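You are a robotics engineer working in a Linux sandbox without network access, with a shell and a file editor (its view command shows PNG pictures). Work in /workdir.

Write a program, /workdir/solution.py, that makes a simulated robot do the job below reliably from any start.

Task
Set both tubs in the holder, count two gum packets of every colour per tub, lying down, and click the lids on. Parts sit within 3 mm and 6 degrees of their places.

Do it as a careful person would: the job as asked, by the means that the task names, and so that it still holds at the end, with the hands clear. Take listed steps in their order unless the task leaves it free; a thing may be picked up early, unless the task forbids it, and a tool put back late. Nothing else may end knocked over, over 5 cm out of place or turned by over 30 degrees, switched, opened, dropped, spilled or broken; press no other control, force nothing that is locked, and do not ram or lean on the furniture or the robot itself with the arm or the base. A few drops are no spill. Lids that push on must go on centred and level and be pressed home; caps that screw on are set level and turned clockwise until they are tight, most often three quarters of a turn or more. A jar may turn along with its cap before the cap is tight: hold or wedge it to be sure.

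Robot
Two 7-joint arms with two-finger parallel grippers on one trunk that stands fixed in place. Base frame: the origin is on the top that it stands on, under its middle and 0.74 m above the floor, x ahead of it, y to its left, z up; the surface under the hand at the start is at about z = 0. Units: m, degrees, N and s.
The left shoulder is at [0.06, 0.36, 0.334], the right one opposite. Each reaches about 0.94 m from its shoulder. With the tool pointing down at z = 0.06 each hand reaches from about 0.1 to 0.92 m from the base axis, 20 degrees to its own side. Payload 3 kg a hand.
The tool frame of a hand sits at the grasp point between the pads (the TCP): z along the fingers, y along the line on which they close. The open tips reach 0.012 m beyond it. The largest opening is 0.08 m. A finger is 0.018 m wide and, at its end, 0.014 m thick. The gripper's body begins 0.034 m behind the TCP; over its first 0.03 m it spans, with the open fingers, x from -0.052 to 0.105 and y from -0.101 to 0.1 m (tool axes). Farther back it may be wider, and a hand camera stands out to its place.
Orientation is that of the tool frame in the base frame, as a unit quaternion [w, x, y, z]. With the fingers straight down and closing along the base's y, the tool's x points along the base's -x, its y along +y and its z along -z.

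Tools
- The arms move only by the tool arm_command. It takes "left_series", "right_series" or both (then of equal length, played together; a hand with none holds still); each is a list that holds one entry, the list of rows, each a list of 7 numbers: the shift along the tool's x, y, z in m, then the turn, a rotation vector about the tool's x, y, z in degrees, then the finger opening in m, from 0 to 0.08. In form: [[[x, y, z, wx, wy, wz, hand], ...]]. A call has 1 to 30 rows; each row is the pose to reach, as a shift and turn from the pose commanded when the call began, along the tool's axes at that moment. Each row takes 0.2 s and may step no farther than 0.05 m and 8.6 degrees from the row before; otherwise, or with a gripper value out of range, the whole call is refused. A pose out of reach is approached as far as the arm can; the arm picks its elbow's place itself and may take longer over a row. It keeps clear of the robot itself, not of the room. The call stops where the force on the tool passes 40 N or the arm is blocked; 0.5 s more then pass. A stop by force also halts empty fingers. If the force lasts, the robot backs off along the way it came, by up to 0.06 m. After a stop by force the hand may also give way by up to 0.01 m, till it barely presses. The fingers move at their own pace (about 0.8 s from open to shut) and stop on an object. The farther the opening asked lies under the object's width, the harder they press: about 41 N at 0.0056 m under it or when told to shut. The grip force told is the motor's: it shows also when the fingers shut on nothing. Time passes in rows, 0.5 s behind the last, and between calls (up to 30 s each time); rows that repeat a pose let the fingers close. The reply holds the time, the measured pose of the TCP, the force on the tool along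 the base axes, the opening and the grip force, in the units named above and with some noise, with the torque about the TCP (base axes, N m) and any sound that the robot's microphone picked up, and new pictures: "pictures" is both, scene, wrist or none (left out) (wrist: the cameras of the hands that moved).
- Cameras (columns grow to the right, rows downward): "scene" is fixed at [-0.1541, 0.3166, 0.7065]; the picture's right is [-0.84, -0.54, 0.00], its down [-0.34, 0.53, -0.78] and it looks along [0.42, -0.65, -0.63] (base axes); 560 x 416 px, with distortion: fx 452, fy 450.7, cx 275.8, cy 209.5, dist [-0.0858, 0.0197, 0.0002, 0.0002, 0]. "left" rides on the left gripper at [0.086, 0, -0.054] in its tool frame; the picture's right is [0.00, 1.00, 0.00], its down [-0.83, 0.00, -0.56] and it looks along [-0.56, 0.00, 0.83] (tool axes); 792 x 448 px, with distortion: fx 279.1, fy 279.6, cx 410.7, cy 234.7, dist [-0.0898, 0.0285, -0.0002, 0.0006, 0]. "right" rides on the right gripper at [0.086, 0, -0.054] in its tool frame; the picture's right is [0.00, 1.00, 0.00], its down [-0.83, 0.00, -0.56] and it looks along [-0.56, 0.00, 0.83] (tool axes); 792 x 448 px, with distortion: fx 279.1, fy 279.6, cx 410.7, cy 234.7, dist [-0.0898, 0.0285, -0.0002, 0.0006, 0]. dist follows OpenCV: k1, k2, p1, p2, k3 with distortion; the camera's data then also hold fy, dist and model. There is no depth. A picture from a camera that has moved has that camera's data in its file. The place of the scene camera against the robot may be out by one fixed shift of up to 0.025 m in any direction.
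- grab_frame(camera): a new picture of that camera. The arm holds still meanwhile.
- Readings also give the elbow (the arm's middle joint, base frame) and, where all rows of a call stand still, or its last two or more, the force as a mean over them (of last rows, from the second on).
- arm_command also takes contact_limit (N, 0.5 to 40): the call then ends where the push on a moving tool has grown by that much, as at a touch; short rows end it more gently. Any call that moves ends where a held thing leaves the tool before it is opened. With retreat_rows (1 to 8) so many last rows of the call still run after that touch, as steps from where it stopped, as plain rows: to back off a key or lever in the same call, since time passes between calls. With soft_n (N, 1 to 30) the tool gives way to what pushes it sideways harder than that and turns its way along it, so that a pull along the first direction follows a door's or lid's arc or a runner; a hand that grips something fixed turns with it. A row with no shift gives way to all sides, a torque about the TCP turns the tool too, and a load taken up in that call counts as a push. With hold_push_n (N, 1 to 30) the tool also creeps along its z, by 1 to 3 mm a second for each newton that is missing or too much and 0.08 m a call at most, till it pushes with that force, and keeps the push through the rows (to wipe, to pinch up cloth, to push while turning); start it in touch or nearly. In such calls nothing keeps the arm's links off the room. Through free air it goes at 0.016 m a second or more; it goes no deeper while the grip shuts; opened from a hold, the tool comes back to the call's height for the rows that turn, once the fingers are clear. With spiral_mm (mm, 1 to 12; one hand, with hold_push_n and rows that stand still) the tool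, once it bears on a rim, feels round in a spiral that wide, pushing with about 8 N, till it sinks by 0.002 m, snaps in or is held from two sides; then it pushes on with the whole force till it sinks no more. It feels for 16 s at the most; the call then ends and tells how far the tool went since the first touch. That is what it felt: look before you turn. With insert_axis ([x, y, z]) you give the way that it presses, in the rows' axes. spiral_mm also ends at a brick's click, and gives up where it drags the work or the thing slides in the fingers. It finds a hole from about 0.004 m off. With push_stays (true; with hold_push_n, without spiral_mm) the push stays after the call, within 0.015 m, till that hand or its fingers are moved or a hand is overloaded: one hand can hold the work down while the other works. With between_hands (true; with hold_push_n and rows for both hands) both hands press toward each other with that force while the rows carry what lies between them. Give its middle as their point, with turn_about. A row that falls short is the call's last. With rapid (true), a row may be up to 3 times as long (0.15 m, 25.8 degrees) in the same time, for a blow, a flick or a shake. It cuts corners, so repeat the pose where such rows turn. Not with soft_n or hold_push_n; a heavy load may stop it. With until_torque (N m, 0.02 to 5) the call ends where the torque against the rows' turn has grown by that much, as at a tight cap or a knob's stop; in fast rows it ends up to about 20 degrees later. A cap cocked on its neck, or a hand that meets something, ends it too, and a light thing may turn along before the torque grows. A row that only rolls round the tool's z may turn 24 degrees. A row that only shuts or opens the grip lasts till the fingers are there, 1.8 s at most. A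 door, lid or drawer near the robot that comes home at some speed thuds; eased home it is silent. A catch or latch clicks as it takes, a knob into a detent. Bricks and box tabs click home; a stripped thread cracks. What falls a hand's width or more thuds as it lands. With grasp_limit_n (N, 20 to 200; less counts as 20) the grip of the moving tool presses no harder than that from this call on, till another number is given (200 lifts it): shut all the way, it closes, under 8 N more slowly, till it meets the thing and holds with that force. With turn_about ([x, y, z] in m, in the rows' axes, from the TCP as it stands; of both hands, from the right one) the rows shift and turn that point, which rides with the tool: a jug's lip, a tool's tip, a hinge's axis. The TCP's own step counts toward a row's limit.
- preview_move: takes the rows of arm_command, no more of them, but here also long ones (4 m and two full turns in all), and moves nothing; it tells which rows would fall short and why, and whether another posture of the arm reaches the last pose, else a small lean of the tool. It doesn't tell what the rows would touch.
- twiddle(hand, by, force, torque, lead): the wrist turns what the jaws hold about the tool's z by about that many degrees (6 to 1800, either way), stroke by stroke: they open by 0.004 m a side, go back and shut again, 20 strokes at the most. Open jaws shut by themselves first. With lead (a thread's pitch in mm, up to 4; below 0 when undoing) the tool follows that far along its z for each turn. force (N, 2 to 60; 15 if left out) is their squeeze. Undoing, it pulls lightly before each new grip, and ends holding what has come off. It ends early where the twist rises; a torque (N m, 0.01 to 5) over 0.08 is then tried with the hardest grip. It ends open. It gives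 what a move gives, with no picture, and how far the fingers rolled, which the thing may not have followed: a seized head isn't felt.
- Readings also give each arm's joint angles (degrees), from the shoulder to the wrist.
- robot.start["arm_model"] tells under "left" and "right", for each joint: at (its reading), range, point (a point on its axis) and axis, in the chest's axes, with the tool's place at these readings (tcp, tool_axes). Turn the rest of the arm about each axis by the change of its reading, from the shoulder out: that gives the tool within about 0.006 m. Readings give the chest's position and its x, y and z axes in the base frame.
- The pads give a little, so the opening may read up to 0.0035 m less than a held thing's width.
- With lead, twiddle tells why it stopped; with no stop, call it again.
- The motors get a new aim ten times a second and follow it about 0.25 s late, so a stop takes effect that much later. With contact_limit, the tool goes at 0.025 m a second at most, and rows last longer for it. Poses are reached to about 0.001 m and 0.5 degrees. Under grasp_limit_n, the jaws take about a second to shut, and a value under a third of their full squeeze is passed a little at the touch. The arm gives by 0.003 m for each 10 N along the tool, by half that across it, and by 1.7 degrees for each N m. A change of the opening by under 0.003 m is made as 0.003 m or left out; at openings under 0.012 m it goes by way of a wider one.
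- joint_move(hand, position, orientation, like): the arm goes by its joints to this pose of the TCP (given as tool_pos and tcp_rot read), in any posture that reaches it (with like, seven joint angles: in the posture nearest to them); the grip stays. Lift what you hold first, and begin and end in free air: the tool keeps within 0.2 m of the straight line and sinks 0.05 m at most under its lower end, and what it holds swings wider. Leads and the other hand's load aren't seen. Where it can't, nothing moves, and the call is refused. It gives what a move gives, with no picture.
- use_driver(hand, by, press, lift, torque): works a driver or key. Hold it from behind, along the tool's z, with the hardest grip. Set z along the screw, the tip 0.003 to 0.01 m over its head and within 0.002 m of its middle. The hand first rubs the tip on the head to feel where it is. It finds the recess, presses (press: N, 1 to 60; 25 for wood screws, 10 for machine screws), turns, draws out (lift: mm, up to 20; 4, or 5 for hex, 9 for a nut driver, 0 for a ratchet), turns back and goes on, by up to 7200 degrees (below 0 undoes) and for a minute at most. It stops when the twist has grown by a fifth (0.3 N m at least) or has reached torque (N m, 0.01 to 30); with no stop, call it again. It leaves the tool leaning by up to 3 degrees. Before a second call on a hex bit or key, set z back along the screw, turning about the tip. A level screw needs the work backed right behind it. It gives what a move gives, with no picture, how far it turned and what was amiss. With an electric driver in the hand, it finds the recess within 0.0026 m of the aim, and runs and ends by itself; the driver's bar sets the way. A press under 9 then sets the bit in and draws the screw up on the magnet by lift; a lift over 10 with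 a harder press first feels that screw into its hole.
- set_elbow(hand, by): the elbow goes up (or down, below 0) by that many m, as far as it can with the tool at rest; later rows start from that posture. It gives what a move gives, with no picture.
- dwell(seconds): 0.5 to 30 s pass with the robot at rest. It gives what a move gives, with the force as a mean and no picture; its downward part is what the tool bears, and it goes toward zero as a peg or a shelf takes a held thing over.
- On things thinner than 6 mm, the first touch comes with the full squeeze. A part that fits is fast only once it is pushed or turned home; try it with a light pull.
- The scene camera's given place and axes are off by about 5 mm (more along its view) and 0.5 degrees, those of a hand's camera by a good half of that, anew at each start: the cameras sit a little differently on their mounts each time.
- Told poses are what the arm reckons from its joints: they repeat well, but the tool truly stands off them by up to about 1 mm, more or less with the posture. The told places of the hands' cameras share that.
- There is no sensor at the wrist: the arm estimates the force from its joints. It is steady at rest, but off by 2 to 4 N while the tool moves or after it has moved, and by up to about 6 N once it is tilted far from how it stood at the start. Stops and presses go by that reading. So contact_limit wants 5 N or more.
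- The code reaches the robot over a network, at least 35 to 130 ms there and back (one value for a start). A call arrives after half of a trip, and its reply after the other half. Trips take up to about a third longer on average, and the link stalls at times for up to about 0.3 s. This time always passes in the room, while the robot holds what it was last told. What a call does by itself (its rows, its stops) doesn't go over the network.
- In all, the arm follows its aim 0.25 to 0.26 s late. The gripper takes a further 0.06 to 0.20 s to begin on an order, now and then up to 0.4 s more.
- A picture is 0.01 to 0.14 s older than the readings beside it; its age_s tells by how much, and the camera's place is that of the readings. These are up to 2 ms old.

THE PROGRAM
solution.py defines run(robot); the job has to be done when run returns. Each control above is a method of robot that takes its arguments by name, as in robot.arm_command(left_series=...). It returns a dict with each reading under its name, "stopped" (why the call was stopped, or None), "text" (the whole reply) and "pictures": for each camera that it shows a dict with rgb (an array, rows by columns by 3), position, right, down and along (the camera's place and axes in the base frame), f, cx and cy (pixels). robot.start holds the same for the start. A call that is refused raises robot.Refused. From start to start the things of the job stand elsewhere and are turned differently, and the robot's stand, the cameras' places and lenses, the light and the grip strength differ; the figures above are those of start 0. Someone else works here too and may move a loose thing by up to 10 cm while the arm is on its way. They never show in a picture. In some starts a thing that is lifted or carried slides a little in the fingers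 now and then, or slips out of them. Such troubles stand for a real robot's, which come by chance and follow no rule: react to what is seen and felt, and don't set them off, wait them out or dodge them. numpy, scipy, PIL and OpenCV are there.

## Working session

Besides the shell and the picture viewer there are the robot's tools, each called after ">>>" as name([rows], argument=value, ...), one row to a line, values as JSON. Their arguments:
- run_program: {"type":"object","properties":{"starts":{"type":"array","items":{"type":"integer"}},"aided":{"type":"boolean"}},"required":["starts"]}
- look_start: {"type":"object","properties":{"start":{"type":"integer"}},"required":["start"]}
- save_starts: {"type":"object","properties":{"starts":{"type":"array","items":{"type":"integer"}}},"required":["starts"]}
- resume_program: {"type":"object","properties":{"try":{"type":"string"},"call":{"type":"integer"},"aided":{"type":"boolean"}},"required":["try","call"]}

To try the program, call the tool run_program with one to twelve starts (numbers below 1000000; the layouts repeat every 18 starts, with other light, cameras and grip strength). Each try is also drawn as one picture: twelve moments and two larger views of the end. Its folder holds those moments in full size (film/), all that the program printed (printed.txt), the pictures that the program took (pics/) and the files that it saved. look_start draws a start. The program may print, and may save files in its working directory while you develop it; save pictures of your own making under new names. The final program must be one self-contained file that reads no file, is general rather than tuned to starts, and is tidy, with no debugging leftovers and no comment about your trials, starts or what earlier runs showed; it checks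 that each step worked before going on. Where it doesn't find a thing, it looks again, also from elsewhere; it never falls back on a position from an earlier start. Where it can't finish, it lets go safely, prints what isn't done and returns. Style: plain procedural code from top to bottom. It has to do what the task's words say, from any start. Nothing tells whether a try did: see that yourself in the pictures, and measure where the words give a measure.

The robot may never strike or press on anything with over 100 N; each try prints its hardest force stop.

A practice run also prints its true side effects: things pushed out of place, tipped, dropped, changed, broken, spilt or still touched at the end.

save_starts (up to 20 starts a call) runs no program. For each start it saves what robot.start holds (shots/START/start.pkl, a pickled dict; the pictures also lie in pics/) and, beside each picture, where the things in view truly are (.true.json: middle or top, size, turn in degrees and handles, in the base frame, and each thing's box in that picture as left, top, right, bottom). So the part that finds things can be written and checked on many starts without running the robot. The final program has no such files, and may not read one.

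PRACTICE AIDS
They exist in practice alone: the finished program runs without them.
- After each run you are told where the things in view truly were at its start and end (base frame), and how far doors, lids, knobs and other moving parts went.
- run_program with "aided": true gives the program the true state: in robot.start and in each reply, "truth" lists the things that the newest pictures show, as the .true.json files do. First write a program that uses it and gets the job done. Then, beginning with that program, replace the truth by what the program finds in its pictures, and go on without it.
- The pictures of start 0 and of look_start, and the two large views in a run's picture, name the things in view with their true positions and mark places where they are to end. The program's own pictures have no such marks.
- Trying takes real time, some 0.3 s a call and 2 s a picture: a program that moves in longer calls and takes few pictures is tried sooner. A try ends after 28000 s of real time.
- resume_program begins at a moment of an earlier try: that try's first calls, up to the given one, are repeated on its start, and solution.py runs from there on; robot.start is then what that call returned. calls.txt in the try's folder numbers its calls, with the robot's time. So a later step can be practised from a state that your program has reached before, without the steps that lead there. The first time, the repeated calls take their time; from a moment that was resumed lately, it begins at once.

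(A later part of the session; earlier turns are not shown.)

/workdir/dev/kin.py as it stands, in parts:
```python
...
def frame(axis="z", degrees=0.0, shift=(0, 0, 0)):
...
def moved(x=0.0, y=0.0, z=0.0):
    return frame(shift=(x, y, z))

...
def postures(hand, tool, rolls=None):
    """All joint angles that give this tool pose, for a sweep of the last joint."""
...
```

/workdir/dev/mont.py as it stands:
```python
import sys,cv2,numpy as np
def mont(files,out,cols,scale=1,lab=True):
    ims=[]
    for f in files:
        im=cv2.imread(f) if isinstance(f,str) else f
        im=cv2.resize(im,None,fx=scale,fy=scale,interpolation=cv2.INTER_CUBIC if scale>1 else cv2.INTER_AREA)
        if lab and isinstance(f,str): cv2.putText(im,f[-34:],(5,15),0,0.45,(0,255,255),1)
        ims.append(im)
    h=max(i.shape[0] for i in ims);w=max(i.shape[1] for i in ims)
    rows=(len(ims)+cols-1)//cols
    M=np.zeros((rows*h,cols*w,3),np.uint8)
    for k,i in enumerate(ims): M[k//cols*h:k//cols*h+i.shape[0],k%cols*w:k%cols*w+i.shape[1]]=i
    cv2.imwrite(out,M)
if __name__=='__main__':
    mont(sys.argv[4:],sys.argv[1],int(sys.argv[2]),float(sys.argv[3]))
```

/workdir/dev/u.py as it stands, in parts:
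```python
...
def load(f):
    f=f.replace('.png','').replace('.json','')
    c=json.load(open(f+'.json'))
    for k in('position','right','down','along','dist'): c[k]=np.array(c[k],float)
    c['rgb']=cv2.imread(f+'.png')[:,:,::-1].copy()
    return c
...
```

```bash
cd /workdir; python3 -c "
import pickle,numpy as np
from scipy.spatial.transform import Rotation
for i in range(0,18,3):
  s=pickle.load(open(f'shots/{i}/start.pkl','rb'))
  for h in('left','right'):
    q=s[h+'_tcp_rot'];R=Rotation.from_quat([*q[1:],q[0]]).as_matrix();c=s['pictures'][h]
    print(i,h,(R.T@(c['position']-s[h+'_tool_pos'])).round(4),(R.T@c['along']).round(4),(R.T@c['right']).round(4),c['f'],c['cx'],c['cy'],c['dist'][:2])
"
cat > dev/exp_base.py <<'E'
import pickle,time
S={'aim':{}}
LOG=open('log.txt','w')
def log(*a): print(*a,file=LOG,flush=True)
def down(x,y,z,yaw,pitch=0,roll=0):
    return frame('z',yaw,(x,y,z))@frame('y',180)@frame('y',pitch)@frame('x',roll)
def pose(h):
    r=S['r']; q=r[h+'_tcp_rot']; T=moved(*r[h+'_tool_pos']); T[:3,:3]=Rotation.from_quat([*q[1:],q[0]]).as_matrix(); return T
def note(h,r,what):
    S['r']=r; T=pose(h); A=S['aim'][h]
    log(what,h,'t',r['t'],'p',r[h+'_tool_pos'],'err',np.round((T-A)[:3,3]*1000,1),np.round(Rotation.from_matrix(T[:3,:3]@A[:3,:3].T).as_rotvec(degrees=True),2),'F',r[h+'_ft_force'],'op',r[h+'_opening'],r[h+'_gripper_force'],'q',r[h+'_joint angles'],r['stopped'],{k:v for k,v in r.items() if k not in KEYS and not k.startswith(('left_','right_','right j','left j'))})
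    if r['stopped']: S['aim'][h]=T
KEYS=('text','t','pictures','truth','stopped','chest position','chest axes')
def glide(robot,h,T,op,step=0.04,rest=0,what='glide',**kw):
    A=S['aim'][h]; D=np.linalg.inv(A)@T; d=D[:3,3]; w=Rotation.from_matrix(D[:3,:3]).as_rotvec(degrees=True)
    n=int(max(np.linalg.norm(d)/step,np.linalg.norm(w)/8))+1
    rows=[[*(d*min(k,n)/n),*(w*min(k,n)/n),op] for k in range(1,n+1+rest)]
    r=robot.arm_command(**{h+'_series':[rows]},**kw); S['aim'][h]=T; note(h,r,what); return r
def jmove(robot,h,T,like=None):
    q0=np.array(S['r'][h+'_joint angles'])
    if like is None:
        Q=postures(h,T); like=Q[np.argmin(((Q-q0)**2).sum(1)*0.2+Q[:,2]**2+Q[:,4]**2*.3)]
    q=Rotation.from_matrix(T[:3,:3]).as_quat(); t=time.time()
    r=robot.joint_move(hand=h,position=T[:3,3].tolist(),orientation=[q[3],*q[:3]],like=np.array(like).tolist())
    log('  like',np.round(like,1),'real',round(time.time()-t,1))
    S['aim'][h]=T; note(h,r,'jmove'); return r
SHOTS=[]
def shot(robot,h,tag):
    r=robot.grab_frame(camera=h); SHOTS.append((tag,h,r['pictures'][h],r.get('truth'),S['r'][h+'_opening']))
    pickle.dump(SHOTS,open('shots.pkl','wb')); return r
def begin(robot):
    S['r']=robot.start
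    for h in('left','right'): S['aim'][h]=pose(h)
E
cat > dev/exp1.py <<'E'
def run(robot):
    begin(robot)
    for h in('left','right'):
        T=S['aim'][h].copy();T[2,3]=0.38;glide(robot,h,T,0.08)
    jmove(robot,'left',down(0.3,0.6,0.35,30))
    HX,HY=0.2702,-0.0284
    h='right'
    for (x,y,a),py in(((0.473,-0.271,-84+180),HY-0.0533),((0.362,0.022,-7),HY+0.0533)):
        jmove(robot,h,down(x,y,0.30,a))
        glide(robot,h,down(x,y,0.15,a),0.08,rest=2); shot(robot,h,'tub hover')
        glide(robot,h,down(x,y,0.10,a),0.08,rest=2); shot(robot,h,'tub hover low')
        glide(robot,h,down(x,y,0.052,a),0.08,contact_limit=8)
        glide(robot,h,S['aim'][h],0.0,grasp_limit_n=20,what='close'); shot(robot,h,'tub closed')
        glide(robot,h,down(x,y,0.16,a),0.0,rest=2); shot(robot,h,'tub held')
        jmove(robot,h,down(HX,py,0.16,90))
        glide(robot,h,down(HX,py,0.09,90),0.0,rest=2); shot(robot,h,'tub over pocket')
        glide(robot,h,down(HX,py,0.048,90),0.0,contact_limit=8,what='insert');shot(robot,h,'tub in')
        glide(robot,h,S['aim'][h],0.0,rest=2)
        glide(robot,h,S['aim'][h],0.08,what='open')
        glide(robot,h,down(HX,py,0.17,90),0.08,rest=2); r=shot(robot,h,'tub set')
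        log([t for t in r['truth'] if 'tub' in t['name']])
        glide(robot,h,down(HX,py,0.3,90),0.08)
    jmove(robot,h,down(0.3,-0.55,0.35,0))
    h='left'
    jmove(robot,h,down(0.3,0.25,0.25,0))
    py=HY+0.0533
    for (x,y,a),z,dy in(((0.331,0.249,1),0.030,0),((0.331,0.203,1),0.033,0.007),((0.332,0.157,1),0.036,-0.007),((0.252,0.294,1),0.030,0),((0.253,0.248,1),0.038,0),((0.254,0.156,1),0.033,0)):
        glide(robot,h,down(x,y,0.13,a),0.028,rest=2); shot(robot,h,'packet hover')
        glide(robot,h,down(x,y,0.06,a),0.028)
        glide(robot,h,down(x,y,z,a),0.028,contact_limit=8)
        glide(robot,h,S['aim'][h],0.0,grasp_limit_n=20,what='close'); shot(robot,h,'packet closed')
        glide(robot,h,down(x,y,0.13,a),0.0)
        glide(robot,h,down(HX,py+dy,0.13,0),0.0,rest=2); r=shot(robot,h,'packet held')
        log([t for t in r['truth'] if t['centre'][2]>0.09])
        glide(robot,h,down(HX,py+dy,0.08,0),0.0)
        glide(robot,h,down(HX,py+dy,0.040,0),0.0,contact_limit=6,what='lower')
        T=S['aim'][h].copy();T[2,3]+=0.002
        glide(robot,h,T,0.0); shot(robot,h,'packet low')
        glide(robot,h,T,0.014,what='open',rest=2)
        glide(robot,h,down(HX,py+dy,0.13,0),0.014,rest=2); r=shot(robot,h,'packet in')
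        log([(t['centre'],t['yaw'],t['tilt'],t['foot_top_z']) for t in r['truth'] if abs(t['centre'][1]-py)<0.05])
    jmove(robot,h,down(0.14,0.06,0.16,4-90))
    glide(robot,h,down(0.14,0.06,0.10,4-90),0.08,rest=2); shot(robot,h,'lid hover')
E
cat dev/kin.py dev/exp_base.py dev/exp1.py > solution.py
```

```text
0 left [ 0.0852  0.0009 -0.0542] [-0.5609 -0.0013  0.8279] [-2.e-03  1.e+00  2.e-04] 279.1 410.7 234.7 [-0.0898  0.0285]
0 right [ 0.0865 -0.0007 -0.0548] [-5.614e-01 -7.000e-04  8.276e-01] [-5.e-04  1.e+00  5.e-04] 279.1 410.7 234.7 [-0.0898  0.0285]
3 left [ 0.0856 -0.0008 -0.054 ] [-5.624e-01 -2.000e-04  8.269e-01] [-1.e-04  1.e+00  3.e-04] 279.1 410.7 234.7 [-0.0898  0.0285]
3 right [ 0.0866  0.0003 -0.0548] [-5.627e-01 -3.000e-04  8.267e-01] [3.e-04 1.e+00 5.e-04] 279.1 410.7 234.7 [-0.0898  0.0285]
6 left [ 0.0851  0.0004 -0.0544] [-5.627e-01  8.000e-04  8.267e-01] [-1.0e-04  1.0e+00 -1.1e-03] 279.1 410.7 234.7 [-0.0898  0.0285]
6 right [ 0.0871 -0.0003 -0.0546] [-0.5626  0.0013  0.8267] [-3.0e-04  1.0e+00 -1.9e-03] 279.1 410.7 234.7 [-0.0898  0.0285]
9 left [ 0.087  -0.     -0.0544] [-0.5615 -0.0009  0.8274] [-1.5e-03  1.0e+00  1.0e-04] 279.1 410.7 234.7 [-0.0898  0.0285]
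9 right [ 0.0856  0.0001 -0.0546] [-0.5613 -0.0012  0.8276] [-1.8e-03  1.0e+00  2.0e-04] 279.1 410.7 234.7 [-0.0898  0.0285]
12 left [ 0.0862  0.0012 -0.0543] [-0.5616  0.0012  0.8275] [ 6.e-04  1.e+00 -1.e-03] 279.1 410.7 234.7 [-0.0898  0.0285]
12 right [ 0.0862 -0.0006 -0.0547] [-0.5615  0.0017  0.8275] [ 0.0012  1.     -0.0013] 279.1 410.7 234.7 [-0.0898  0.0285]
15 left [ 0.0862  0.0012 -0.0543] [-0.563  -0.0016  0.8265] [-5.0e-04  1.0e+00  1.4e-03] 279.1 410.7 234.7 [-0.0898  0.0285]
15 right [ 0.0862 -0.0005 -0.0547] [-0.5625 -0.0014  0.8268] [-1.0e-04  1.0e+00  1.5e-03] 279.1 410.7 234.7 [-0.0898  0.0285]
```

>>> run_program(starts=[5], aided=true)

```text
start 5: the program ran to its end; ended at 156 s after 144 calls; force stops 4, the hardest at 54 N; side effects: none; picture: runs/006_start5/film.png
truly, at the start (base frame, m): clear gum tub middle [0.362, 0.022, 0.033], turned -7.0 degrees; thick gum packet middle [0.208, -0.215, 0.019], turned -10.0 degrees; thick gum packet middle [0.2, -0.261, 0.019], turned -10.0 degrees; thick gum packet middle [0.254, 0.156, 0.019], turned 1.0 degrees; thick gum packet middle [0.331, 0.249, 0.019], turned 1.0 degrees; thick gum packet middle [0.331, 0.203, 0.019], turned 1.0 degrees; thick gum packet middle [0.332, 0.157, 0.019], turned 1.0 degrees; thick gum packet middle [0.252, 0.294, 0.019], turned 1.0 degrees; thick gum packet middle [0.253, 0.248, 0.019], turned 1.0 degrees; clear gum tub middle [0.473, -0.271, 0.033], turned -84.0 degrees; thick gum packet middle [0.184, -0.351, 0.019], turned -10.0 degrees; thick gum packet middle [0.261, -0.365, 0.019], turned -10.0 degrees; thick gum packet middle [0.285, -0.229, 0.019], turned -10.0 degrees; thick gum packet middle [0.277, -0.274, 0.019],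 turned -10.0 degrees; thick gum packet middle [0.192, -0.306, 0.019], turned -10.0 degrees; thick gum packet middle [0.269, -0.319, 0.019], turned -10.0 degrees
truly, at the end (base frame, m): clear gum tub middle [0.27, 0.031, 0.048], turned 90.0 degrees; thick gum packet middle [0.208, -0.215, 0.019], turned -10.0 degrees; thick gum packet middle [0.2, -0.261, 0.019], turned -10.0 degrees; thick gum packet middle [0.255, 0.154, 0.019], turned 1.0 degrees; thick gum packet middle [0.271, 0.01, 0.026], turned 0.0 degrees; thick gum packet middle [0.271, 0.025, 0.028], turned 1.0 degrees; thick gum packet middle [0.27, 0.011, 0.018], turned 0.0 degrees; thick gum packet middle [0.252, 0.293, 0.019], turned 1.0 degrees; thick gum packet middle [0.253, 0.247, 0.019], turned 1.0 degrees; clear gum tub middle [0.27, -0.083, 0.041], turned -90.0 degrees; thick gum packet middle [0.184, -0.351, 0.019], turned -10.0 degrees; thick gum packet middle [0.261, -0.365, 0.019], turned -10.0 degrees; thick gum packet middle [0.285, -0.229, 0.019], turned -10.0 degrees; thick gum packet middle [0.277, -0.274, 0.019], turned -10.0 degrees; thick gum packet middle [0.192, -0.306, 0.019], turned -10.0 degrees; thick gum packet middle [0.269, -0.319, 0.019], turned -10.0 degrees
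```

```bash
cd /workdir; head -62 runs/006_start5/log.txt | cut -c1-330; cat >> dev/u.py <<'E'
def shots(run):
    return pickle.load(open(glob.glob(f'/workdir/runs/{run}*/shots.pkl')[0],'rb'))
def show(run,idx,out,cols=3,scale=0.8,crop=None):
    S=shots(run);ims=[]
    for k in idx:
        im=S[k][2]['rgb'][:,:,::-1].copy()
        if crop: im=im[crop[1]:crop[3],crop[0]:crop[2]].copy()
        im=cv2.resize(im,None,fx=scale,fy=scale,interpolation=cv2.INTER_CUBIC if scale>1 else cv2.INTER_AREA)
        cv2.putText(im,f'{k} {S[k][0]}',(5,15),0,0.5,(0,255,255),1); ims.append(im)
    mont(ims,out,cols)
E
python3 -c "
from dev.u import *
show('006',range(14),'v/a.png',4,0.9,(140,0,680,448))"
```

```text
glide left t 1.2 p [0.5848, 0.3709, 0.38] err [-0.7 -0.2  0. ] [0. 0. 0.] F [0.9, 0.0, -1.2] op 0.08 0.1 q [-1.3, -5.8, 0.1, 118.1, 0.0, 67.7, -1.2] None {}
glide right t 2.5 p [0.5735, -0.36, 0.38] err [0. 0. 0.] [0. 0. 0.] F [1.2, -1.0, -2.9] op 0.08 0.1 q [1.5, -7.8, -1.4, 120.4, -0.2, 67.3, 0.2] None {}
  like [-39.5 -39.   -4.9 152.   -3.4  67.  -12. ] real 1.1
jmove left t 5.1 p [0.3007, 0.6002, 0.3507] err [0.7 0.2 0.7] [0.22 0.06 0.02] F [1.3, 0.8, 1.3] op 0.08 0.1 q [-40.3, -39.0, -4.1, 151.9, -3.0, 66.9, -12.3] None {}
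  like [ 11.6 -19.5   0.5 144.4   0.2  55.  -84. ] real 1.8
jmove right t 7.9 p [0.4722, -0.2712, 0.3] err [-0.8 -0.2  0. ] [ 0.09 -0.08  0.  ] F [1.0, -0.1, -1.7] op 0.08 0.0 q [13.2, -19.6, -1.0, 144.6, -0.5, 54.9, -83.5] None {}
glide right t 9.6 p [0.473, -0.2712, 0.1504] err [ 0.  -0.2  0.4] [ 0.09 -0.08 -0.16] F [0.3, 0.0, -1.8] op 0.08 0.0 q [13.4, -1.5, -1.3, 152.2, -0.1, 29.2, -83.6] None {}
glide right t 11.1 p [0.4733, -0.2707, 0.1] err [0.3 0.3 0. ] [ 0.09 -0.08 -0.16] F [-0.6, -0.6, 0.0] op 0.08 0.1 q [13.3, 7.3, -1.0, 152.1, 0.3, 20.6, -83.9] None {}
glide right t 13.6 p [0.4725, -0.2706, 0.0516] err [-0.5  0.4 -0.4] [ 0.09 -0.08 -0.16] F [0.7, 1.0, 0.6] op 0.08 0.0 q [12.8, 16.3, -0.5, 150.8, 0.5, 12.9, -84.0] None {}
close right t 14.9 p [0.4728, -0.2706, 0.0525] err [-0.2  0.4  0.5] [ 0.09 -0.08 -0.16] F [0.2, 0.9, 0.0] op 0.0577 20.5 q [12.9, 16.1, -0.5, 150.8, 0.5, 13.0, -84.0] None {}
glide right t 16.6 p [0.4727, -0.2709, 0.1599] err [-0.3  0.1 -0.1] [ 0.09 -0.08 -0.16] F [-0.5, 0.0, -1.2] op 0.0577 19.6 q [12.4, -3.0, -0.3, 152.1, -0.1, 30.9, -83.6] None {}
  like [ 48.2 -14.7   5.4 165.1   2.8  29.5 -39. ] real 2.5
jmove right t 18.4 p [0.2697, -0.0817, 0.1599] err [-0.5  0.  -0.1] [-0.    0.   -0.16] F [0.9, 0.1, -1.8] op 0.0577 19.5 q [47.7, -14.8, 6.0, 165.2, 3.3, 29.4, -39.2] None {}
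glide right t 19.8 p [0.27, -0.0819, 0.0901] err [-0.2 -0.2  0.1] [ 0.16  0.   -0.16] F [-0.8, 1.1, -1.6] op 0.0577 20.0 q [46.2, 0.6, 6.7, 165.2, 0.1, 14.1, -37.1] None {}
insert right t 22.0 p [0.2703, -0.0813, 0.0592] err [ 0.1  0.4 11.2] [ 0.16  0.   -0.16] F [-0.9, -0.8, -0.2] op 0.0577 19.7 q [46.7, 8.2, 5.0, 164.0, -4.5, 7.7, -33.7] stopped in row 2 (right hand): the force on the tool changed by as much as was asked; the commanded pose now lies on the row's line, as far along as the tool got
glide right t 23.3 p [0.2702, -0.0818, 0.0593] err [-0.1 -0.5  0.1] [0. 0. 0.] F [-0.5, 0.0, -0.4] op 0.0577 19.7 q [46.6, 8.2, 5.0, 164.0, -4.5, 7.8, -33.8] None {}
open right t 24.4 p [0.2702, -0.0818, 0.0592] err [-0.1 -0.5  0. ] [0. 0. 0.] F [-0.4, 0.0, -0.5] op 0.0797 0.0 q [46.6, 8.2, 5.0, 164.0, -4.5, 7.8, -33.8] None {}
glide right t 26.0 p [0.2699, -0.0817, 0.1703] err [-0.3  0.   0.3] [-0.16  0.   -0.16] F [-1.0, 1.3, -2.9] op 0.0797 0.2 q [45.6, -16.8, 8.4, 164.8, 4.4, 32.0, -40.0] None {}
[{'name': 'clear gum tub', 'centre': [0.362, 0.022, 0.033], 'size': [0.078, 0.058, 0.066], 'yaw': -7.0, 'tilt': 0, 'foot_top_z': [0.0, 0.066]}, {'name': 'clear gum tub', 'centre': [0.27, -0.083, 0.041], 'size': [0.078, 0.058, 0.066], 'yaw': -90.0, 'tilt': 0, 'foot_top_z': [0.008, 0.074]}]
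glide right t 27.4 p [0.2694, -0.082, 0.2997] err [-0.8 -0.3 -0.3] [-0.16  0.   -0.16] F [-1.1, -0.4, -1.3] op 0.0797 0.0 q [45.9, -34.3, 7.0, 156.3, 4.5, 57.9, -40.6] None {}
  like [ 38.9  -8.4  12.5 133.    2.2  55.2  57. ] real 1.6
jmove right t 30.4 p [0.3618, 0.0221, 0.3003] err [-0.2  0.1  0.3] [-0.23  0.01  0.  ] F [-1.8, 0.3, -0.1] op 0.0797 0.0 q [37.4, -8.4, 14.0, 132.9, 2.3, 55.4, 56.9] None {}
glide right t 32.2 p [0.3619, 0.022, 0.1504] err [-0.1  0.   0.4] [-0.24 -0.1   0.12] F [0.1, 0.0, -0.1] op 0.0797 0.0 q [36.8, 7.7, 14.5, 139.9, -3.8, 32.8, 61.3] None {}
glide right t 33.6 p [0.362, 0.0219, 0.0996] err [ 0.  -0.1 -0.4] [-0.24 -0.1   0.12] F [0.2, 0.3, -0.2] op 0.0797 0.0 q [37.8, 15.2, 12.9, 139.8, -8.0, 25.7, 64.4] None {}
glide right t 36.2 p [0.3616, 0.022, 0.0517] err [-0.4  0.  -0.3] [-0.23  0.01  0.12] F [-0.2, -0.9, -0.7] op 0.0797 0.1 q [40.0, 22.7, 9.9, 138.5, -11.9, 19.5, 67.3] None {}
close right t 37.7 p [0.3616, 0.0221, 0.0519] err [-0.4  0.1 -0.1] [-0.12 -0.11  0.12] F [-0.6, -0.9, -0.7] op 0.0577 19.8 q [40.0, 22.7, 9.9, 138.5, -11.9, 19.5, 67.3] None {}
glide right t 39.4 p [0.3621, 0.0223, 0.16] err [0.1 0.3 0. ] [-0.12 -0.11  0.12] F [0.7, -1.7, -3.3] op 0.0577 19.8 q [36.3, 6.5, 15.1, 139.7, -3.2, 34.1, 60.9] None {}
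  like [  3.3  -1.2  58.4 149.    1.9  31.6 -30. ] real 2.7
jmove right t 42.3 p [0.2696, 0.0251, 0.1599] err [-0.6  0.2 -0.1] [-0.08  0.24  0.  ] F [1.8, -0.4, -0.7] op 0.0577 19.9 q [23.4, -0.7, 38.1, 149.0, 1.1, 31.7, -29.4] None {}
glide right t 43.7 p [0.2703, 0.025, 0.0898] err [ 0.1  0.1 -0.2] [-0.    0.16 -0.08] F [0.2, 0.7, -1.1] op 0.0577 19.8 q [26.0, 13.2, 31.9, 148.3, -18.8, 21.6, -15.1] None {}
insert right t 45.4 p [0.2698, 0.0249, 0.0717] err [-0.4  0.  23.7] [-0.    0.16 -0.08] F [-0.6, -0.6, 0.1] op 0.0577 19.7 q [28.7, 16.6, 28.3, 147.6, -23.8, 19.3, -11.3] stopped in row 2 (right hand): the force on the tool changed by as much as was asked; the commanded pose now lies on the row's line, as far along as the tool g
glide right t 46.6 p [0.2699, 0.0248, 0.0716] err [ 0.1 -0.1 -0.1] [-0.    0.   -0.08] F [-0.4, -0.4, -0.7] op 0.0577 19.8 q [28.6, 16.6, 28.3, 147.5, -23.8, 19.4, -11.3] None {}
open right t 47.6 p [0.2699, 0.0248, 0.0715] err [ 0.1 -0.1 -0.2] [-0.    0.   -0.08] F [-0.3, 0.0, -1.4] op 0.0797 0.1 q [28.6, 16.6, 28.3, 147.5, -23.8, 19.4, -11.3] None {}
glide right t 49.1 p [0.27, 0.0244, 0.1694] err [-0.2 -0.5 -0.6] [-0.    0.16 -0.16] F [-0.2, -1.2, -1.4] op 0.0797 0.1 q [21.1, -2.7, 40.7, 148.8, 3.4, 33.4, -31.0] None {}
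[{'name': 'clear gum tub', 'centre': [0.271, 0.021, 0.041], 'size': [0.078, 0.058, 0.066], 'yaw': 90.0, 'tilt': 0, 'foot_top_z': [0.008, 0.074]}, {'name': 'clear gum tub', 'centre': [0.27, -0.083, 0.041], 'size': [0.078, 0.058, 0.066], 'yaw': -90.0, 'tilt': 0, 'foot_top_z': [0.008, 0.074]}]
glide right t 50.6 p [0.2699, 0.0252, 0.3] err [-0.3  0.3  0. ] [-0.   -0.32  0.32] F [0.3, 1.0, -1.9] op 0.0797 0.0 q [25.0, -20.3, 35.2, 141.4, 13.6, 56.1, -39.5] None {}
  like [-34.6 -46.2  -3.3 156.4  -2.5  69.8 -36. ] real 1.8
jmove right t 53.0 p [0.2993, -0.5505, 0.3499] err [-0.7 -0.5 -0.1] [ 0.11 -0.11 -0.11] F [1.4, -0.1, -2.8] op 0.0797 0.0 q [-34.0, -46.3, -4.0, 156.4, -2.9, 69.8, -35.7] None {}
  like [ 16.7 -50.6   9.5 173.5   8.7  57.1  18. ] real 1.4
jmove left t 56.1 p [0.2998, 0.2501, 0.2501] err [-0.2  0.1  0.1] [ 0.23 -0.11  0.23] F [-0.2, 0.3, 1.0] op 0.08 0.0 q [16.6, -50.7, 9.8, 173.5, 8.8, 57.2, 18.2] None {}
glide left t 58.0 p [0.331, 0.249, 0.1302] err [0.  0.  0.2] [ 0.23 -0.11 -0.08] F [-0.3, 0.3, 0.8] op 0.0285 0.0 q [-18.7, -25.2, 54.7, 172.7, 43.7, 29.9, -5.5] None {}
glide left t 59.8 p [0.3307, 0.2488, 0.0599] err [-0.3 -0.2 -0.1] [ 0.23  0.   -0.08] F [0.1, -1.4, 0.5] op 0.0285 0.0 q [-57.7, -38.1, 104.5, 165.2, 84.8, 36.7, -32.3] None {}
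glide left t 61.5 p [0.331, 0.2489, 0.0304] err [ 0.  -0.1  0.4] [ 0.23 -0.11 -0.08] F [0.7, -1.3, 1.9] op 0.0285 0.1 q [-66.4, -41.7, 115.2, 162.2, 93.7, 36.9, -38.1] None {}
close left t 63.1 p [0.3309, 0.2488, 0.0301] err [-0.1 -0.2  0.1] [ 0.23 -0.11 -0.08] F [0.8, -1.2, 1.9] op 0.0073 21.0 q [-66.5, -41.7, 115.3, 162.1, 93.8, 36.9, -38.1] None {}
glide left t 64.3 p [0.3312, 0.2488, 0.1299] err [ 0.2 -0.2 -0.1] [ 0.12 -0.11 -0.08] F [0.6, -1.6, -0.9] op 0.0073 20.7 q [-35.2, -43.2, 76.6, 169.7, 66.6, 46.3, -20.3] None {}
glide left t 66.5 p [0.2699, 0.0247, 0.1299] err [-0.3 -0.2 -0.1] [ 0.23 -0.23  0.11] F [-1.2, -0.3, 0.8] op 0.0073 20.3 q [-25.2, -47.6, 92.4, 151.1, 67.7, 52.6, 12.3] None {}
[{'name': 'thick gum packet', 'centre': [0.27, 0.025, 0.118], 'size': [0.046, 0.021, 0.008], 'yaw': 0.0, 'tilt': 90, 'foot_top_z': [0.108, 0.129]}]
glide left t 67.5 p [0.2704, 0.0251, 0.0795] err [ 0.2  0.2 -0.5] [-0.11  0.11  0.11] F [-1.2, 0.8, 2.2] op 0.0073 20.7 q [-34.3, -47.2, 104.9, 149.6, 75.8, 47.1, 7.6] None {}
lower left t 69.7 p [0.2704, 0.0252, 0.0401] err [0.2 0.3 0.1] [-0.11  0.    0.11] F [0.7, -0.4, 2.2] op 0.0073 20.8 q [-43.5, -45.7, 116.0, 147.4, 80.4, 40.7, 4.3] None {}
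glide left t 70.4 p [0.27, 0.0254, 0.0418] err [-0.2  0.5 -0.2] [-0.23  0.   -0.  ] F [0.6, 0.1, 1.0] op 0.0073 20.6 q [-43.1, -45.4, 115.6, 147.6, 80.0, 40.8, 4.5] None {}
open left t 71.9 p [0.2701, 0.0254, 0.0417] err [-0.1  0.5 -0.3] [-0.23  0.   -0.  ] F [0.6, 0.1, 1.1] op 0.0143 0.1 q [-43.1, -45.5, 115.6, 147.6, 80.0, 40.8, 4.5] None {}
glide left t 73.4 p [0.2704, 0.0255, 0.1299] err [ 0.2  0.6 -0.1] [-0.23  0.    0.11] F [0.9, -1.1, -1.5] op 0.0143 0.1 q [-25.5, -40.3, 92.4, 152.0, 62.9, 46.7, 14.6] None {}
[([0.271, 0.022, 0.041], 90.0, 0, [0.008, 0.074]), ([0.268, 0.024, 0.023], -1.0, 90, [0.012, 0.033])]
glide left t 75.5 p [0.3309, 0.203, 0.13] err [-0.1  0.   0. ] [ 0.11  0.12 -0.31] F [-1.2, -0.4, 0.8] op 0.0283 0.1 q [-31.2, -37.4, 77.2, 166.6, 61.8, 42.1, -10.6] None {}
glide left t 76.5 p [0.3311, 0.2027, 0.06] err [ 0.1 -0.3  0. ] [ 0.23  0.12 -0.31] F [0.9, -1.0, 0.7] op 0.0283 0.0 q [-58.5, -30.6, 108.8, 162.4, 77.4, 29.6, -22.0] None {}
glide left t 78.2 p [0.3311, 0.203, 0.0328] err [ 0.1  0.  -0.2] [ 0.23  0.   -0.2 ] F [0.1, -1.0, 1.3] op 0.0283 0.1 q [-67.0, -35.1, 119.1, 159.4, 86.8, 30.2, -28.4] None {}
close left t 79.7 p [0.3311, 0.203, 0.0328] err [ 0.1  0.  -0.2] [ 0.23  0.   -0.2 ] F [0.0, -1.0, 1.4] op 0.0074 20.4 q [-67.0, -35.2, 119.1, 159.4, 86.8, 30.2, -28.4] None {}
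glide left t 80.9 p [0.3311, 0.2029, 0.1294] err [ 0.1 -0.1 -0.6] [-0.11 -0.   -0.08] F [0.2, 0.1, 0.8] op 0.0074 19.7 q [-30.7, -35.9, 76.6, 166.9, 61.1, 40.7, -10.1] None {}
glide left t 82.9 p [0.2696, 0.0317, 0.1299] err [-0.6 -0.2 -0.1] [-0.11 -0.11  0.23] F [-0.8, -0.2, 1.4] op 0.0074 20.3 q [-24.5, -39.4, 91.5, 153.1, 62.3, 45.7, 14.7] None {}
[{'name': 'thick gum packet', 'centre': [0.27, 0.032, 0.116], 'size': [0.046, 0.021, 0.008], 'yaw': 0.0, 'tilt': 90, 'foot_top_z': [0.105, 0.126]}]
glide left t 84.1 p [0.2699, 0.0321, 0.0801] err [-0.3  0.2  0.1] [-0.11 -0.11  0.23] F [1.6, 1.0, 1.5] op 0.0074 20.1 q [-36.7, -38.7, 106.9, 151.3, 70.4, 39.3, 9.6] None {}
lower left t 85.9 p [0.2704, 0.0314, 0.0574] err [ 0.2 -0.5 17.4] [-0.11 -0.11  0.23] F [-0.1, 0.0, 3.4] op 0.0074 20.5 q [-42.0, -40.5, 113.4, 149.7, 75.2, 38.0, 6.6] stopped in row 2 (left hand): the force on the tool changed by as much as was asked; the commanded pose now lies on the row's line, as far along as the tool got {
```

View /workdir/v/a.png

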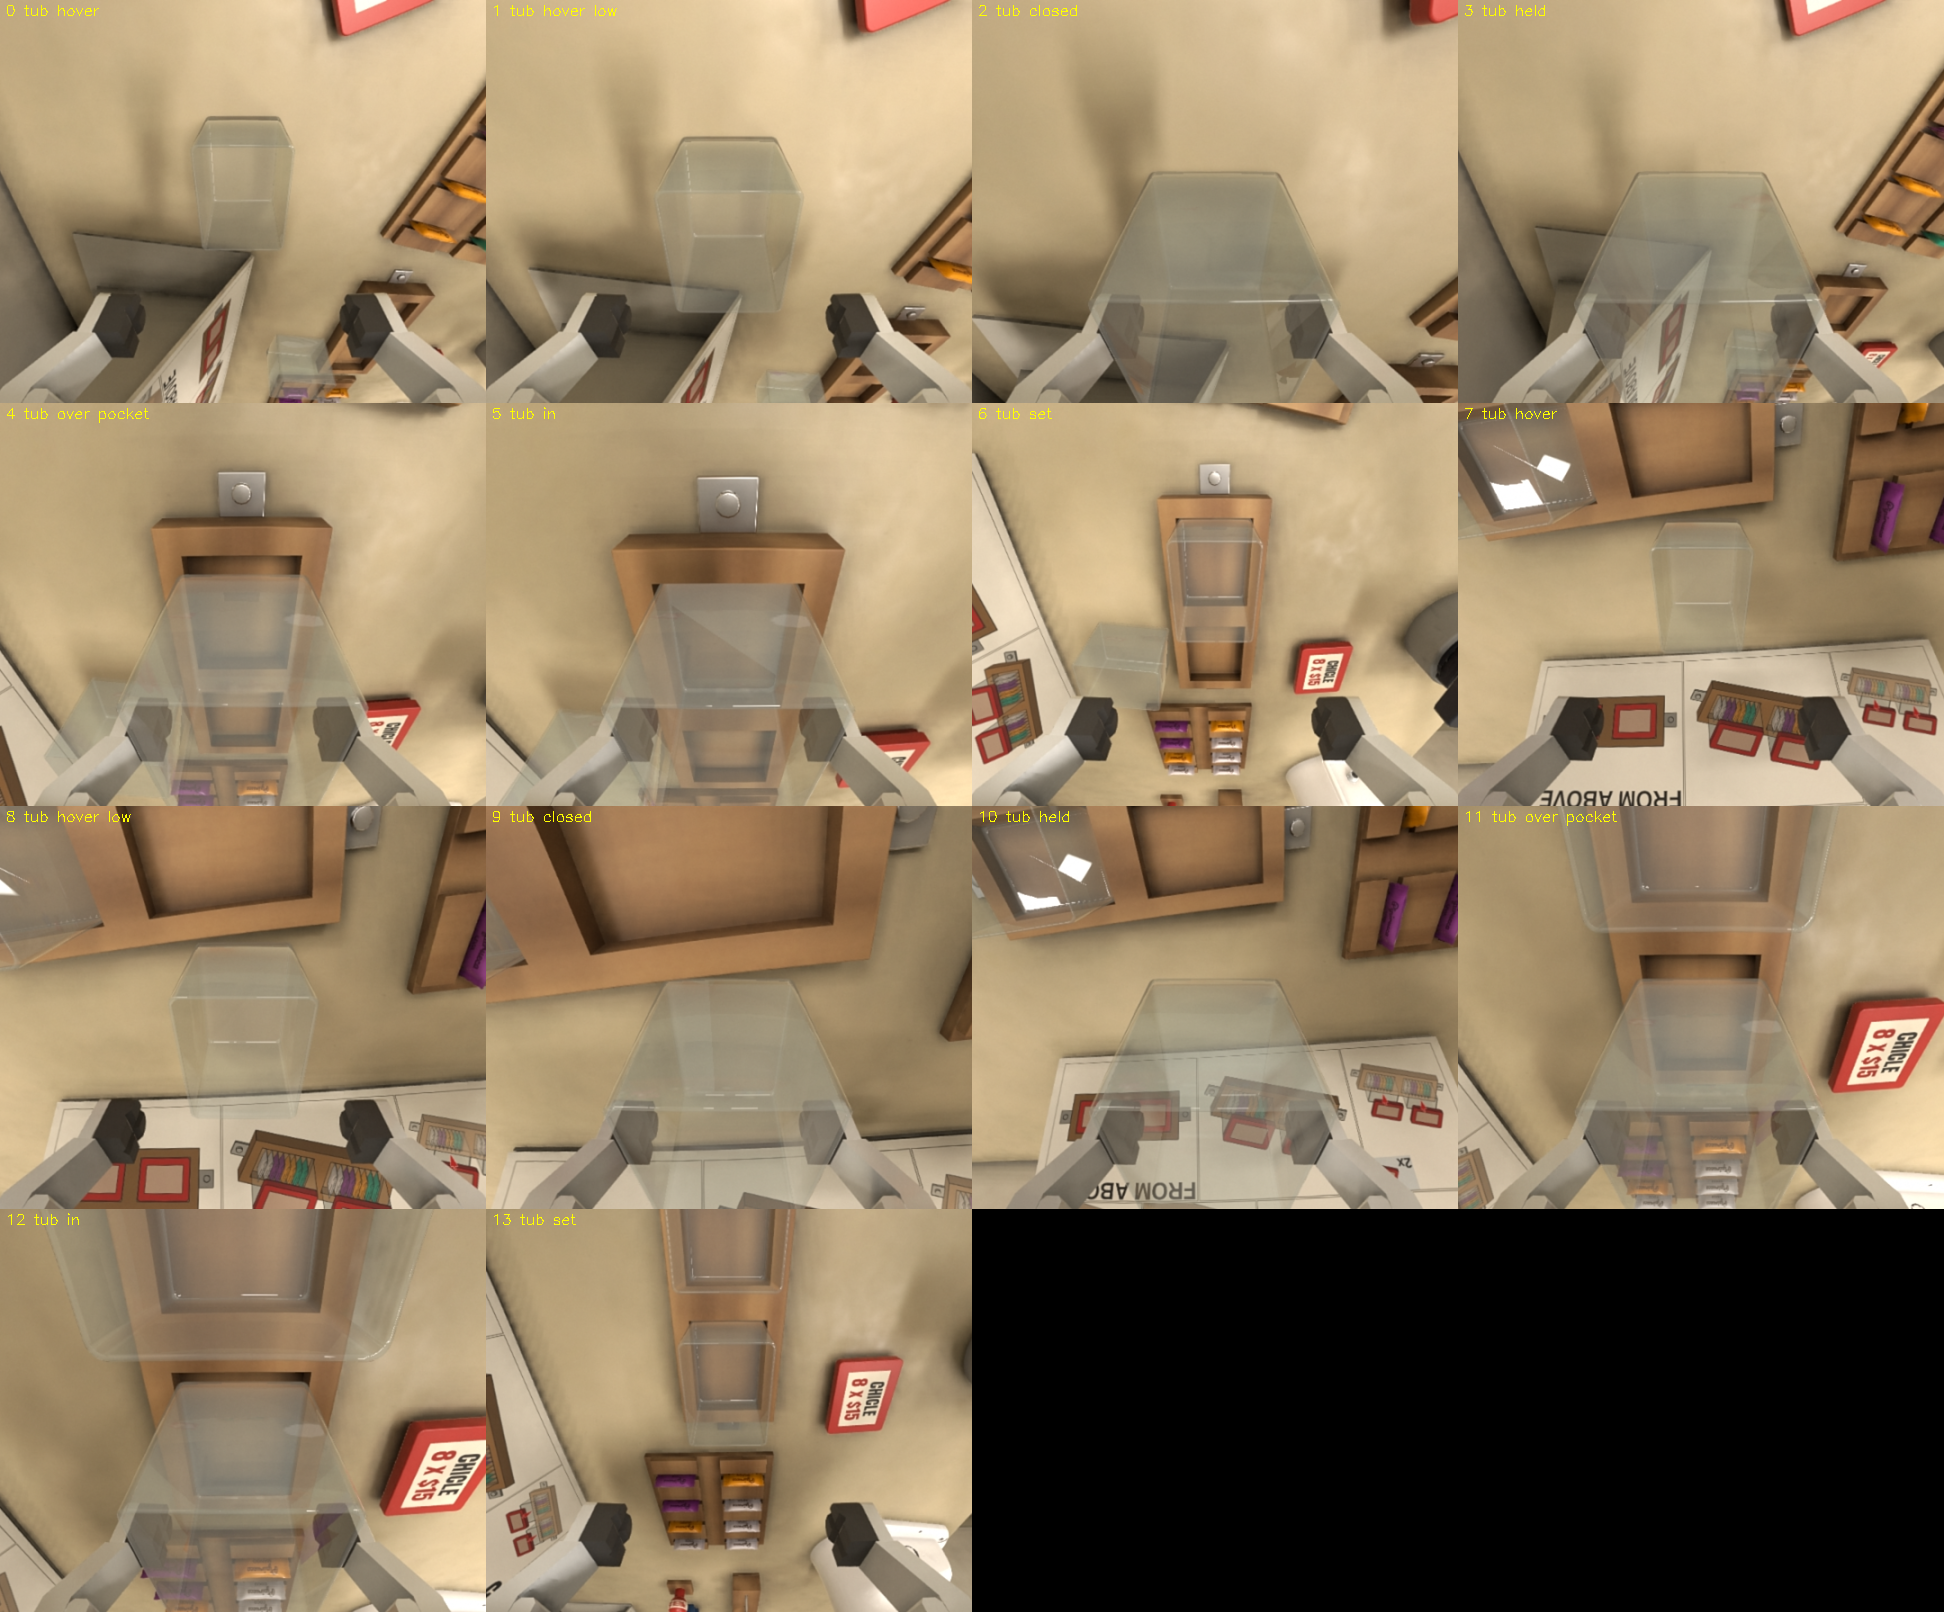

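```bash
cd /workdir; tail -n +62 runs/006_start5/log.txt | grep -v '^glide.*None {}' | sed 's/err.*F/F/; s/q \[[^]]*\]//' | cut -c1-300; python3 -c "
from dev.u import *
show('006',range(14,34),'v/a.png',5,1.2,(250,120,570,448))"
```

```text
lower left t 85.9 p [0.2704, 0.0314, 0.0574] F [-0.1, 0.0, 3.4] op 0.0074 20.5  stopped in row 2 (left hand): the force on the tool changed by as much as was asked; the commanded pose now lies on the row's line, as far along as the tool got {'stopped in row 2 (left hand)': "the force on the tool cha
open left t 88.1 p [0.2704, 0.0318, 0.0588] F [0.0, -1.0, 0.9] op 0.0143 0.0  None {}
[([0.271, 0.023, 0.041], 90.0, 0, [0.008, 0.074]), ([0.269, 0.025, 0.023], -1.0, 90, [0.012, 0.033]), ([0.27, 0.045, 0.023], -2.0, 90, [0.012, 0.033])]
close left t 95.4 p [0.3323, 0.1576, 0.0354] F [-0.1, 0.9, 1.2] op 0.007 21.6  None {}
[{'name': 'thick gum packet', 'centre': [0.27, 0.018, 0.112], 'size': [0.046, 0.021, 0.008], 'yaw': 0.0, 'tilt': 90, 'foot_top_z': [0.102, 0.123]}]
lower left t 101.2 p [0.27, 0.0178, 0.06] F [0.0, -0.9, 4.1] op 0.007 21.6  stopped in row 2 (left hand): the force on the tool changed by as much as was asked; the commanded pose now lies on the row's line, as far along as the tool got {'stopped in row 2 (left hand)': "the force on the tool changed
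open left t 103.4 p [0.27, 0.0187, 0.0616] F [0.4, -1.2, 0.9] op 0.014 0.1  None {}
[([0.271, 0.023, 0.041], 90.0, 0, [0.008, 0.074]), ([0.269, 0.026, 0.023], -1.0, 90, [0.012, 0.033]), ([0.27, 0.045, 0.023], -2.0, 90, [0.012, 0.033]), ([0.27, 0.005, 0.016], -1.0, 180, [0.012, 0.02])]
glide left t 106.8 p [0.2587, 0.1912, 0.1303] F [0.1, -1.5, 0.1] op 0.0279 0.1  None {'left hand out of reach, approached as far as the arm can': 'row 5 (row 5: joint 4 at its end (1 is at the shoulder); short by 0.025 m and 0.0 degrees)'}
glide left t 109.6 p [0.2591, 0.1918, 0.0413] F [0.2, -0.1, 2.8] op 0.0279 0.2  stopped in row 1 (left hand): the force on the tool changed by as much as was asked; the commanded pose now lies on the row's line, as far along as the tool got {'stopped in row 1 (left hand)': "the force on the tool cha
close left t 111.1 p [0.2593, 0.1917, 0.0428] F [1.7, 2.1, 5.5] op 0.0 1.0  None {}
glide left t 112.3 p [0.2571, 0.2187, 0.0649] F [0.6, -1.7, 0.3] op 0.0 0.1  None {'left hand out of reach, approached as far as the arm can': 'row 2 (row 2: joint 4 at its end (1 is at the shoulder); short by 0.031 m and 0.0 degrees)'}
glide left t 114.5 p [0.2662, 0.0764, 0.0656] F [0.4, 2.7, 2.3] op 0.0 0.1  stopped in row 6 (left hand): the force on the tool passed its limit at 40 N (the readings are from after the stop); the commanded pose is now the measured one {'stops so far': '1, the hardest at 40 N', 'stopped in row 6 (le
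[]
glide left t 115.7 p [0.2669, 0.0667, 0.0768] F [-0.8, 1.5, 4.5] op 0.0 0.1  stopped in row 2 (left hand): the force on the tool passed its limit at 54 N (the readings are from after the stop); the commanded pose is now the measured one {'stops so far': '2, the hardest at 54 N', 'stopped in row 2 (l
lower left t 116.8 p [0.267, 0.0675, 0.077] F [0.0, -0.6, 1.9] op 0.0 0.0  stopped in row 1 (left hand): the force on the tool changed by as much as was asked; the commanded pose now lies on the row's line, as far along as the tool got {'stops so far': '2, the hardest at 54 N', 'stopped in row 1 (le
glide left t 117.5 p [0.2668, 0.0674, 0.0789] F [0.0, -1.5, 0.9] op 0.0 0.1  None {'stops so far': '2, the hardest at 54 N'}
open left t 119.0 p [0.2671, 0.0711, 0.0805] F [-1.5, 9.6, 7.3] op 0.012 0.0  None {'stops so far': '2, the hardest at 54 N'}
glide left t 120.3 p [0.2698, 0.0253, 0.1303] F [0.9, -0.1, 0.1] op 0.014 0.0  None {'stops so far': '2, the hardest at 54 N'}
[([0.27, 0.029, 0.047], 90.0, 11, [0.008, 0.087]), ([0.27, 0.007, 0.026], -1.0, 169, [0.02, 0.032]), ([0.27, 0.024, 0.028], 0.0, 79, [0.016, 0.039]), ([0.27, 0.009, 0.018], -1.0, 169, [0.012, 0.024])]
glide left t 122.1 p [0.2577, 0.1893, 0.1293] F [-2.1, -0.3, 0.9] op 0.0279 0.0  None {'left hand out of reach, approached as far as the arm can': 'row 5 (row 5: joint 4 at its end (1 is at the shoulder); short by 0.022 m and 0.0 degrees)', 'stops so far': '2, the hardest at 54 N'}
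glide left t 123.2 p [0.2571, 0.1891, 0.0587] F [0.5, -0.8, 1.2] op 0.0279 0.0  None {'stops so far': '2, the hardest at 54 N'}
glide left t 124.8 p [0.2571, 0.1888, 0.0413] F [0.6, -0.3, 3.0] op 0.0279 0.1  stopped in row 1 (left hand): the force on the tool changed by as much as was asked; the commanded pose now lies on the row's line, as far along as the tool got {'stops so far': '2, the hardest at 54 N', 'stopped in row 
close left t 126.4 p [0.2577, 0.1895, 0.0426] F [0.6, 2.1, 5.0] op 0.0 11.2  None {'stops so far': '2, the hardest at 54 N'}
glide left t 127.7 p [0.2557, 0.2097, 0.0734] F [0.3, -2.3, 0.9] op 0.0 11.6  None {'left hand out of reach, approached as far as the arm can': 'row 2 (row 2: joint 4 at its end (1 is at the shoulder); short by 0.033 m and 0.0 degrees)', 'stops so far': '2, the hardest at 54 N'}
glide left t 129.9 p [0.2677, 0.0667, 0.0769] F [0.1, 4.6, 3.9] op 0.0 0.2  stopped in row 6 (left hand): the force on the tool passed its limit at 40 N (the readings are from after the stop); the commanded pose is now the measured one {'stops so far': '3, the hardest at 54 N', 'stopped in row 6 (le
[]
glide left t 131.4 p [0.268, 0.0629, 0.0822] F [-0.3, 2.7, 2.8] op 0.0 0.0  stopped in row 2 (left hand): the force on the tool passed its limit at 43 N (the readings are from after the stop); the commanded pose is now the measured one {'stops so far': '4, the hardest at 54 N', 'stopped in row 2 (le
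lower left t 132.5 p [0.2678, 0.0634, 0.0821] F [-0.1, 1.1, 2.5] op 0.0 0.1  stopped in row 1 (left hand): the force on the tool changed by as much as was asked; the commanded pose now lies on the row's line, as far along as the tool got {'stops so far': '4, the hardest at 54 N', 'stopped in row 1 (
glide left t 133.2 p [0.2668, 0.0625, 0.0847] F [0.9, -0.5, -0.4] op 0.0 0.0  None {'stops so far': '4, the hardest at 54 N'}
open left t 134.7 p [0.2678, 0.0651, 0.0865] F [-1.2, 7.8, 7.8] op 0.0122 0.1  None {'stops so far': '4, the hardest at 54 N'}
glide left t 136.0 p [0.2701, 0.0239, 0.13] F [0.0, -1.1, 0.0] op 0.014 0.1  None {'stops so far': '4, the hardest at 54 N'}
[([0.27, 0.031, 0.048], 90.0, 11, [0.008, 0.088]), ([0.27, 0.01, 0.026], 0.0, 169, [0.02, 0.032]), ([0.271, 0.025, 0.028], 1.0, 79, [0.016, 0.039]), ([0.27, 0.011, 0.018], 0.0, 169, [0.012, 0.024])]
glide left t 137.9 p [0.2534, 0.1553, 0.1303] F [1.9, 0.3, -0.7] op 0.0279 0.0  None {'stops so far': '4, the hardest at 54 N'}
glide left t 138.9 p [0.2532, 0.1549, 0.0603] F [0.2, 1.1, 0.9] op 0.0279 0.1  None {'stops so far': '4, the hardest at 54 N'}
glide left t 140.1 p [0.2537, 0.1545, 0.0533] F [2.4, -0.7, 0.8] op 0.0279 0.0  stopped in row 1 (left hand): the force on the tool changed by as much as was asked; the commanded pose now lies on the row's line, as far along as the tool got {'stops so far': '4, the hardest at 54 N', 'stopped in row 
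close left t 141.9 p [0.254, 0.1555, 0.053] F [2.5, -0.5, 0.2] op 0.0 1.9  None {'stops so far': '4, the hardest at 54 N'}
glide left t 142.9 p [0.2532, 0.1561, 0.13] F [-0.8, 1.4, 1.3] op 0.0 2.0  None {'stops so far': '4, the hardest at 54 N'}
glide left t 144.7 p [0.2699, 0.0257, 0.1294] F [1.1, 0.7, -0.3] op 0.0 1.7  None {'stops so far': '4, the hardest at 54 N'}
[]
glide left t 145.7 p [0.2699, 0.0253, 0.08] F [1.4, -0.1, 1.5] op 0.0 2.5  None {'stops so far': '4, the hardest at 54 N'}
lower left t 147.7 p [0.2709, 0.026, 0.0532] F [0.6, -0.6, 1.8] op 0.0 1.5  stopped in row 2 (left hand): the force on the tool changed by as much as was asked; the commanded pose now lies on the row's line, as far along as the tool got {'stops so far': '4, the hardest at 54 N', 'stopped in row 2 (l
glide left t 148.5 p [0.2708, 0.025, 0.0548] F [0.1, -0.3, -0.4] op 0.0 2.4  None {'stops so far': '4, the hardest at 54 N'}
open left t 150.0 p [0.2709, 0.026, 0.0548] F [0.6, -0.9, -1.1] op 0.014 0.0  None {'stops so far': '4, the hardest at 54 N'}
glide left t 151.3 p [0.2693, 0.0253, 0.1294] F [0.8, 0.3, -0.5] op 0.014 0.1  None {'stops so far': '4, the hardest at 54 N'}
[([0.27, 0.031, 0.048], 90.0, 11, [0.008, 0.087]), ([0.271, 0.01, 0.026], 0.0, 169, [0.02, 0.032]), ([0.271, 0.025, 0.028], 1.0, 79, [0.016, 0.039]), ([0.27, 0.011, 0.018], 0.0, 169, [0.012, 0.024])]
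  like [ 54.8 -23.5  25.8 171.3  19.3  31.6 -24. ] real 1.7
jmove left t 154.4 p [0.1396, 0.0601, 0.1596] F [1.0, -2.0, 0.4] op 0.014 0.0  None {'stops so far': '4, the hardest at 54 N'}
glide left t 155.8 p [0.1404, 0.06, 0.1001] F [1.0, 0.2, 0.4] op 0.08 0.0  None {'stops so far': '4, the hardest at 54 N'}
```

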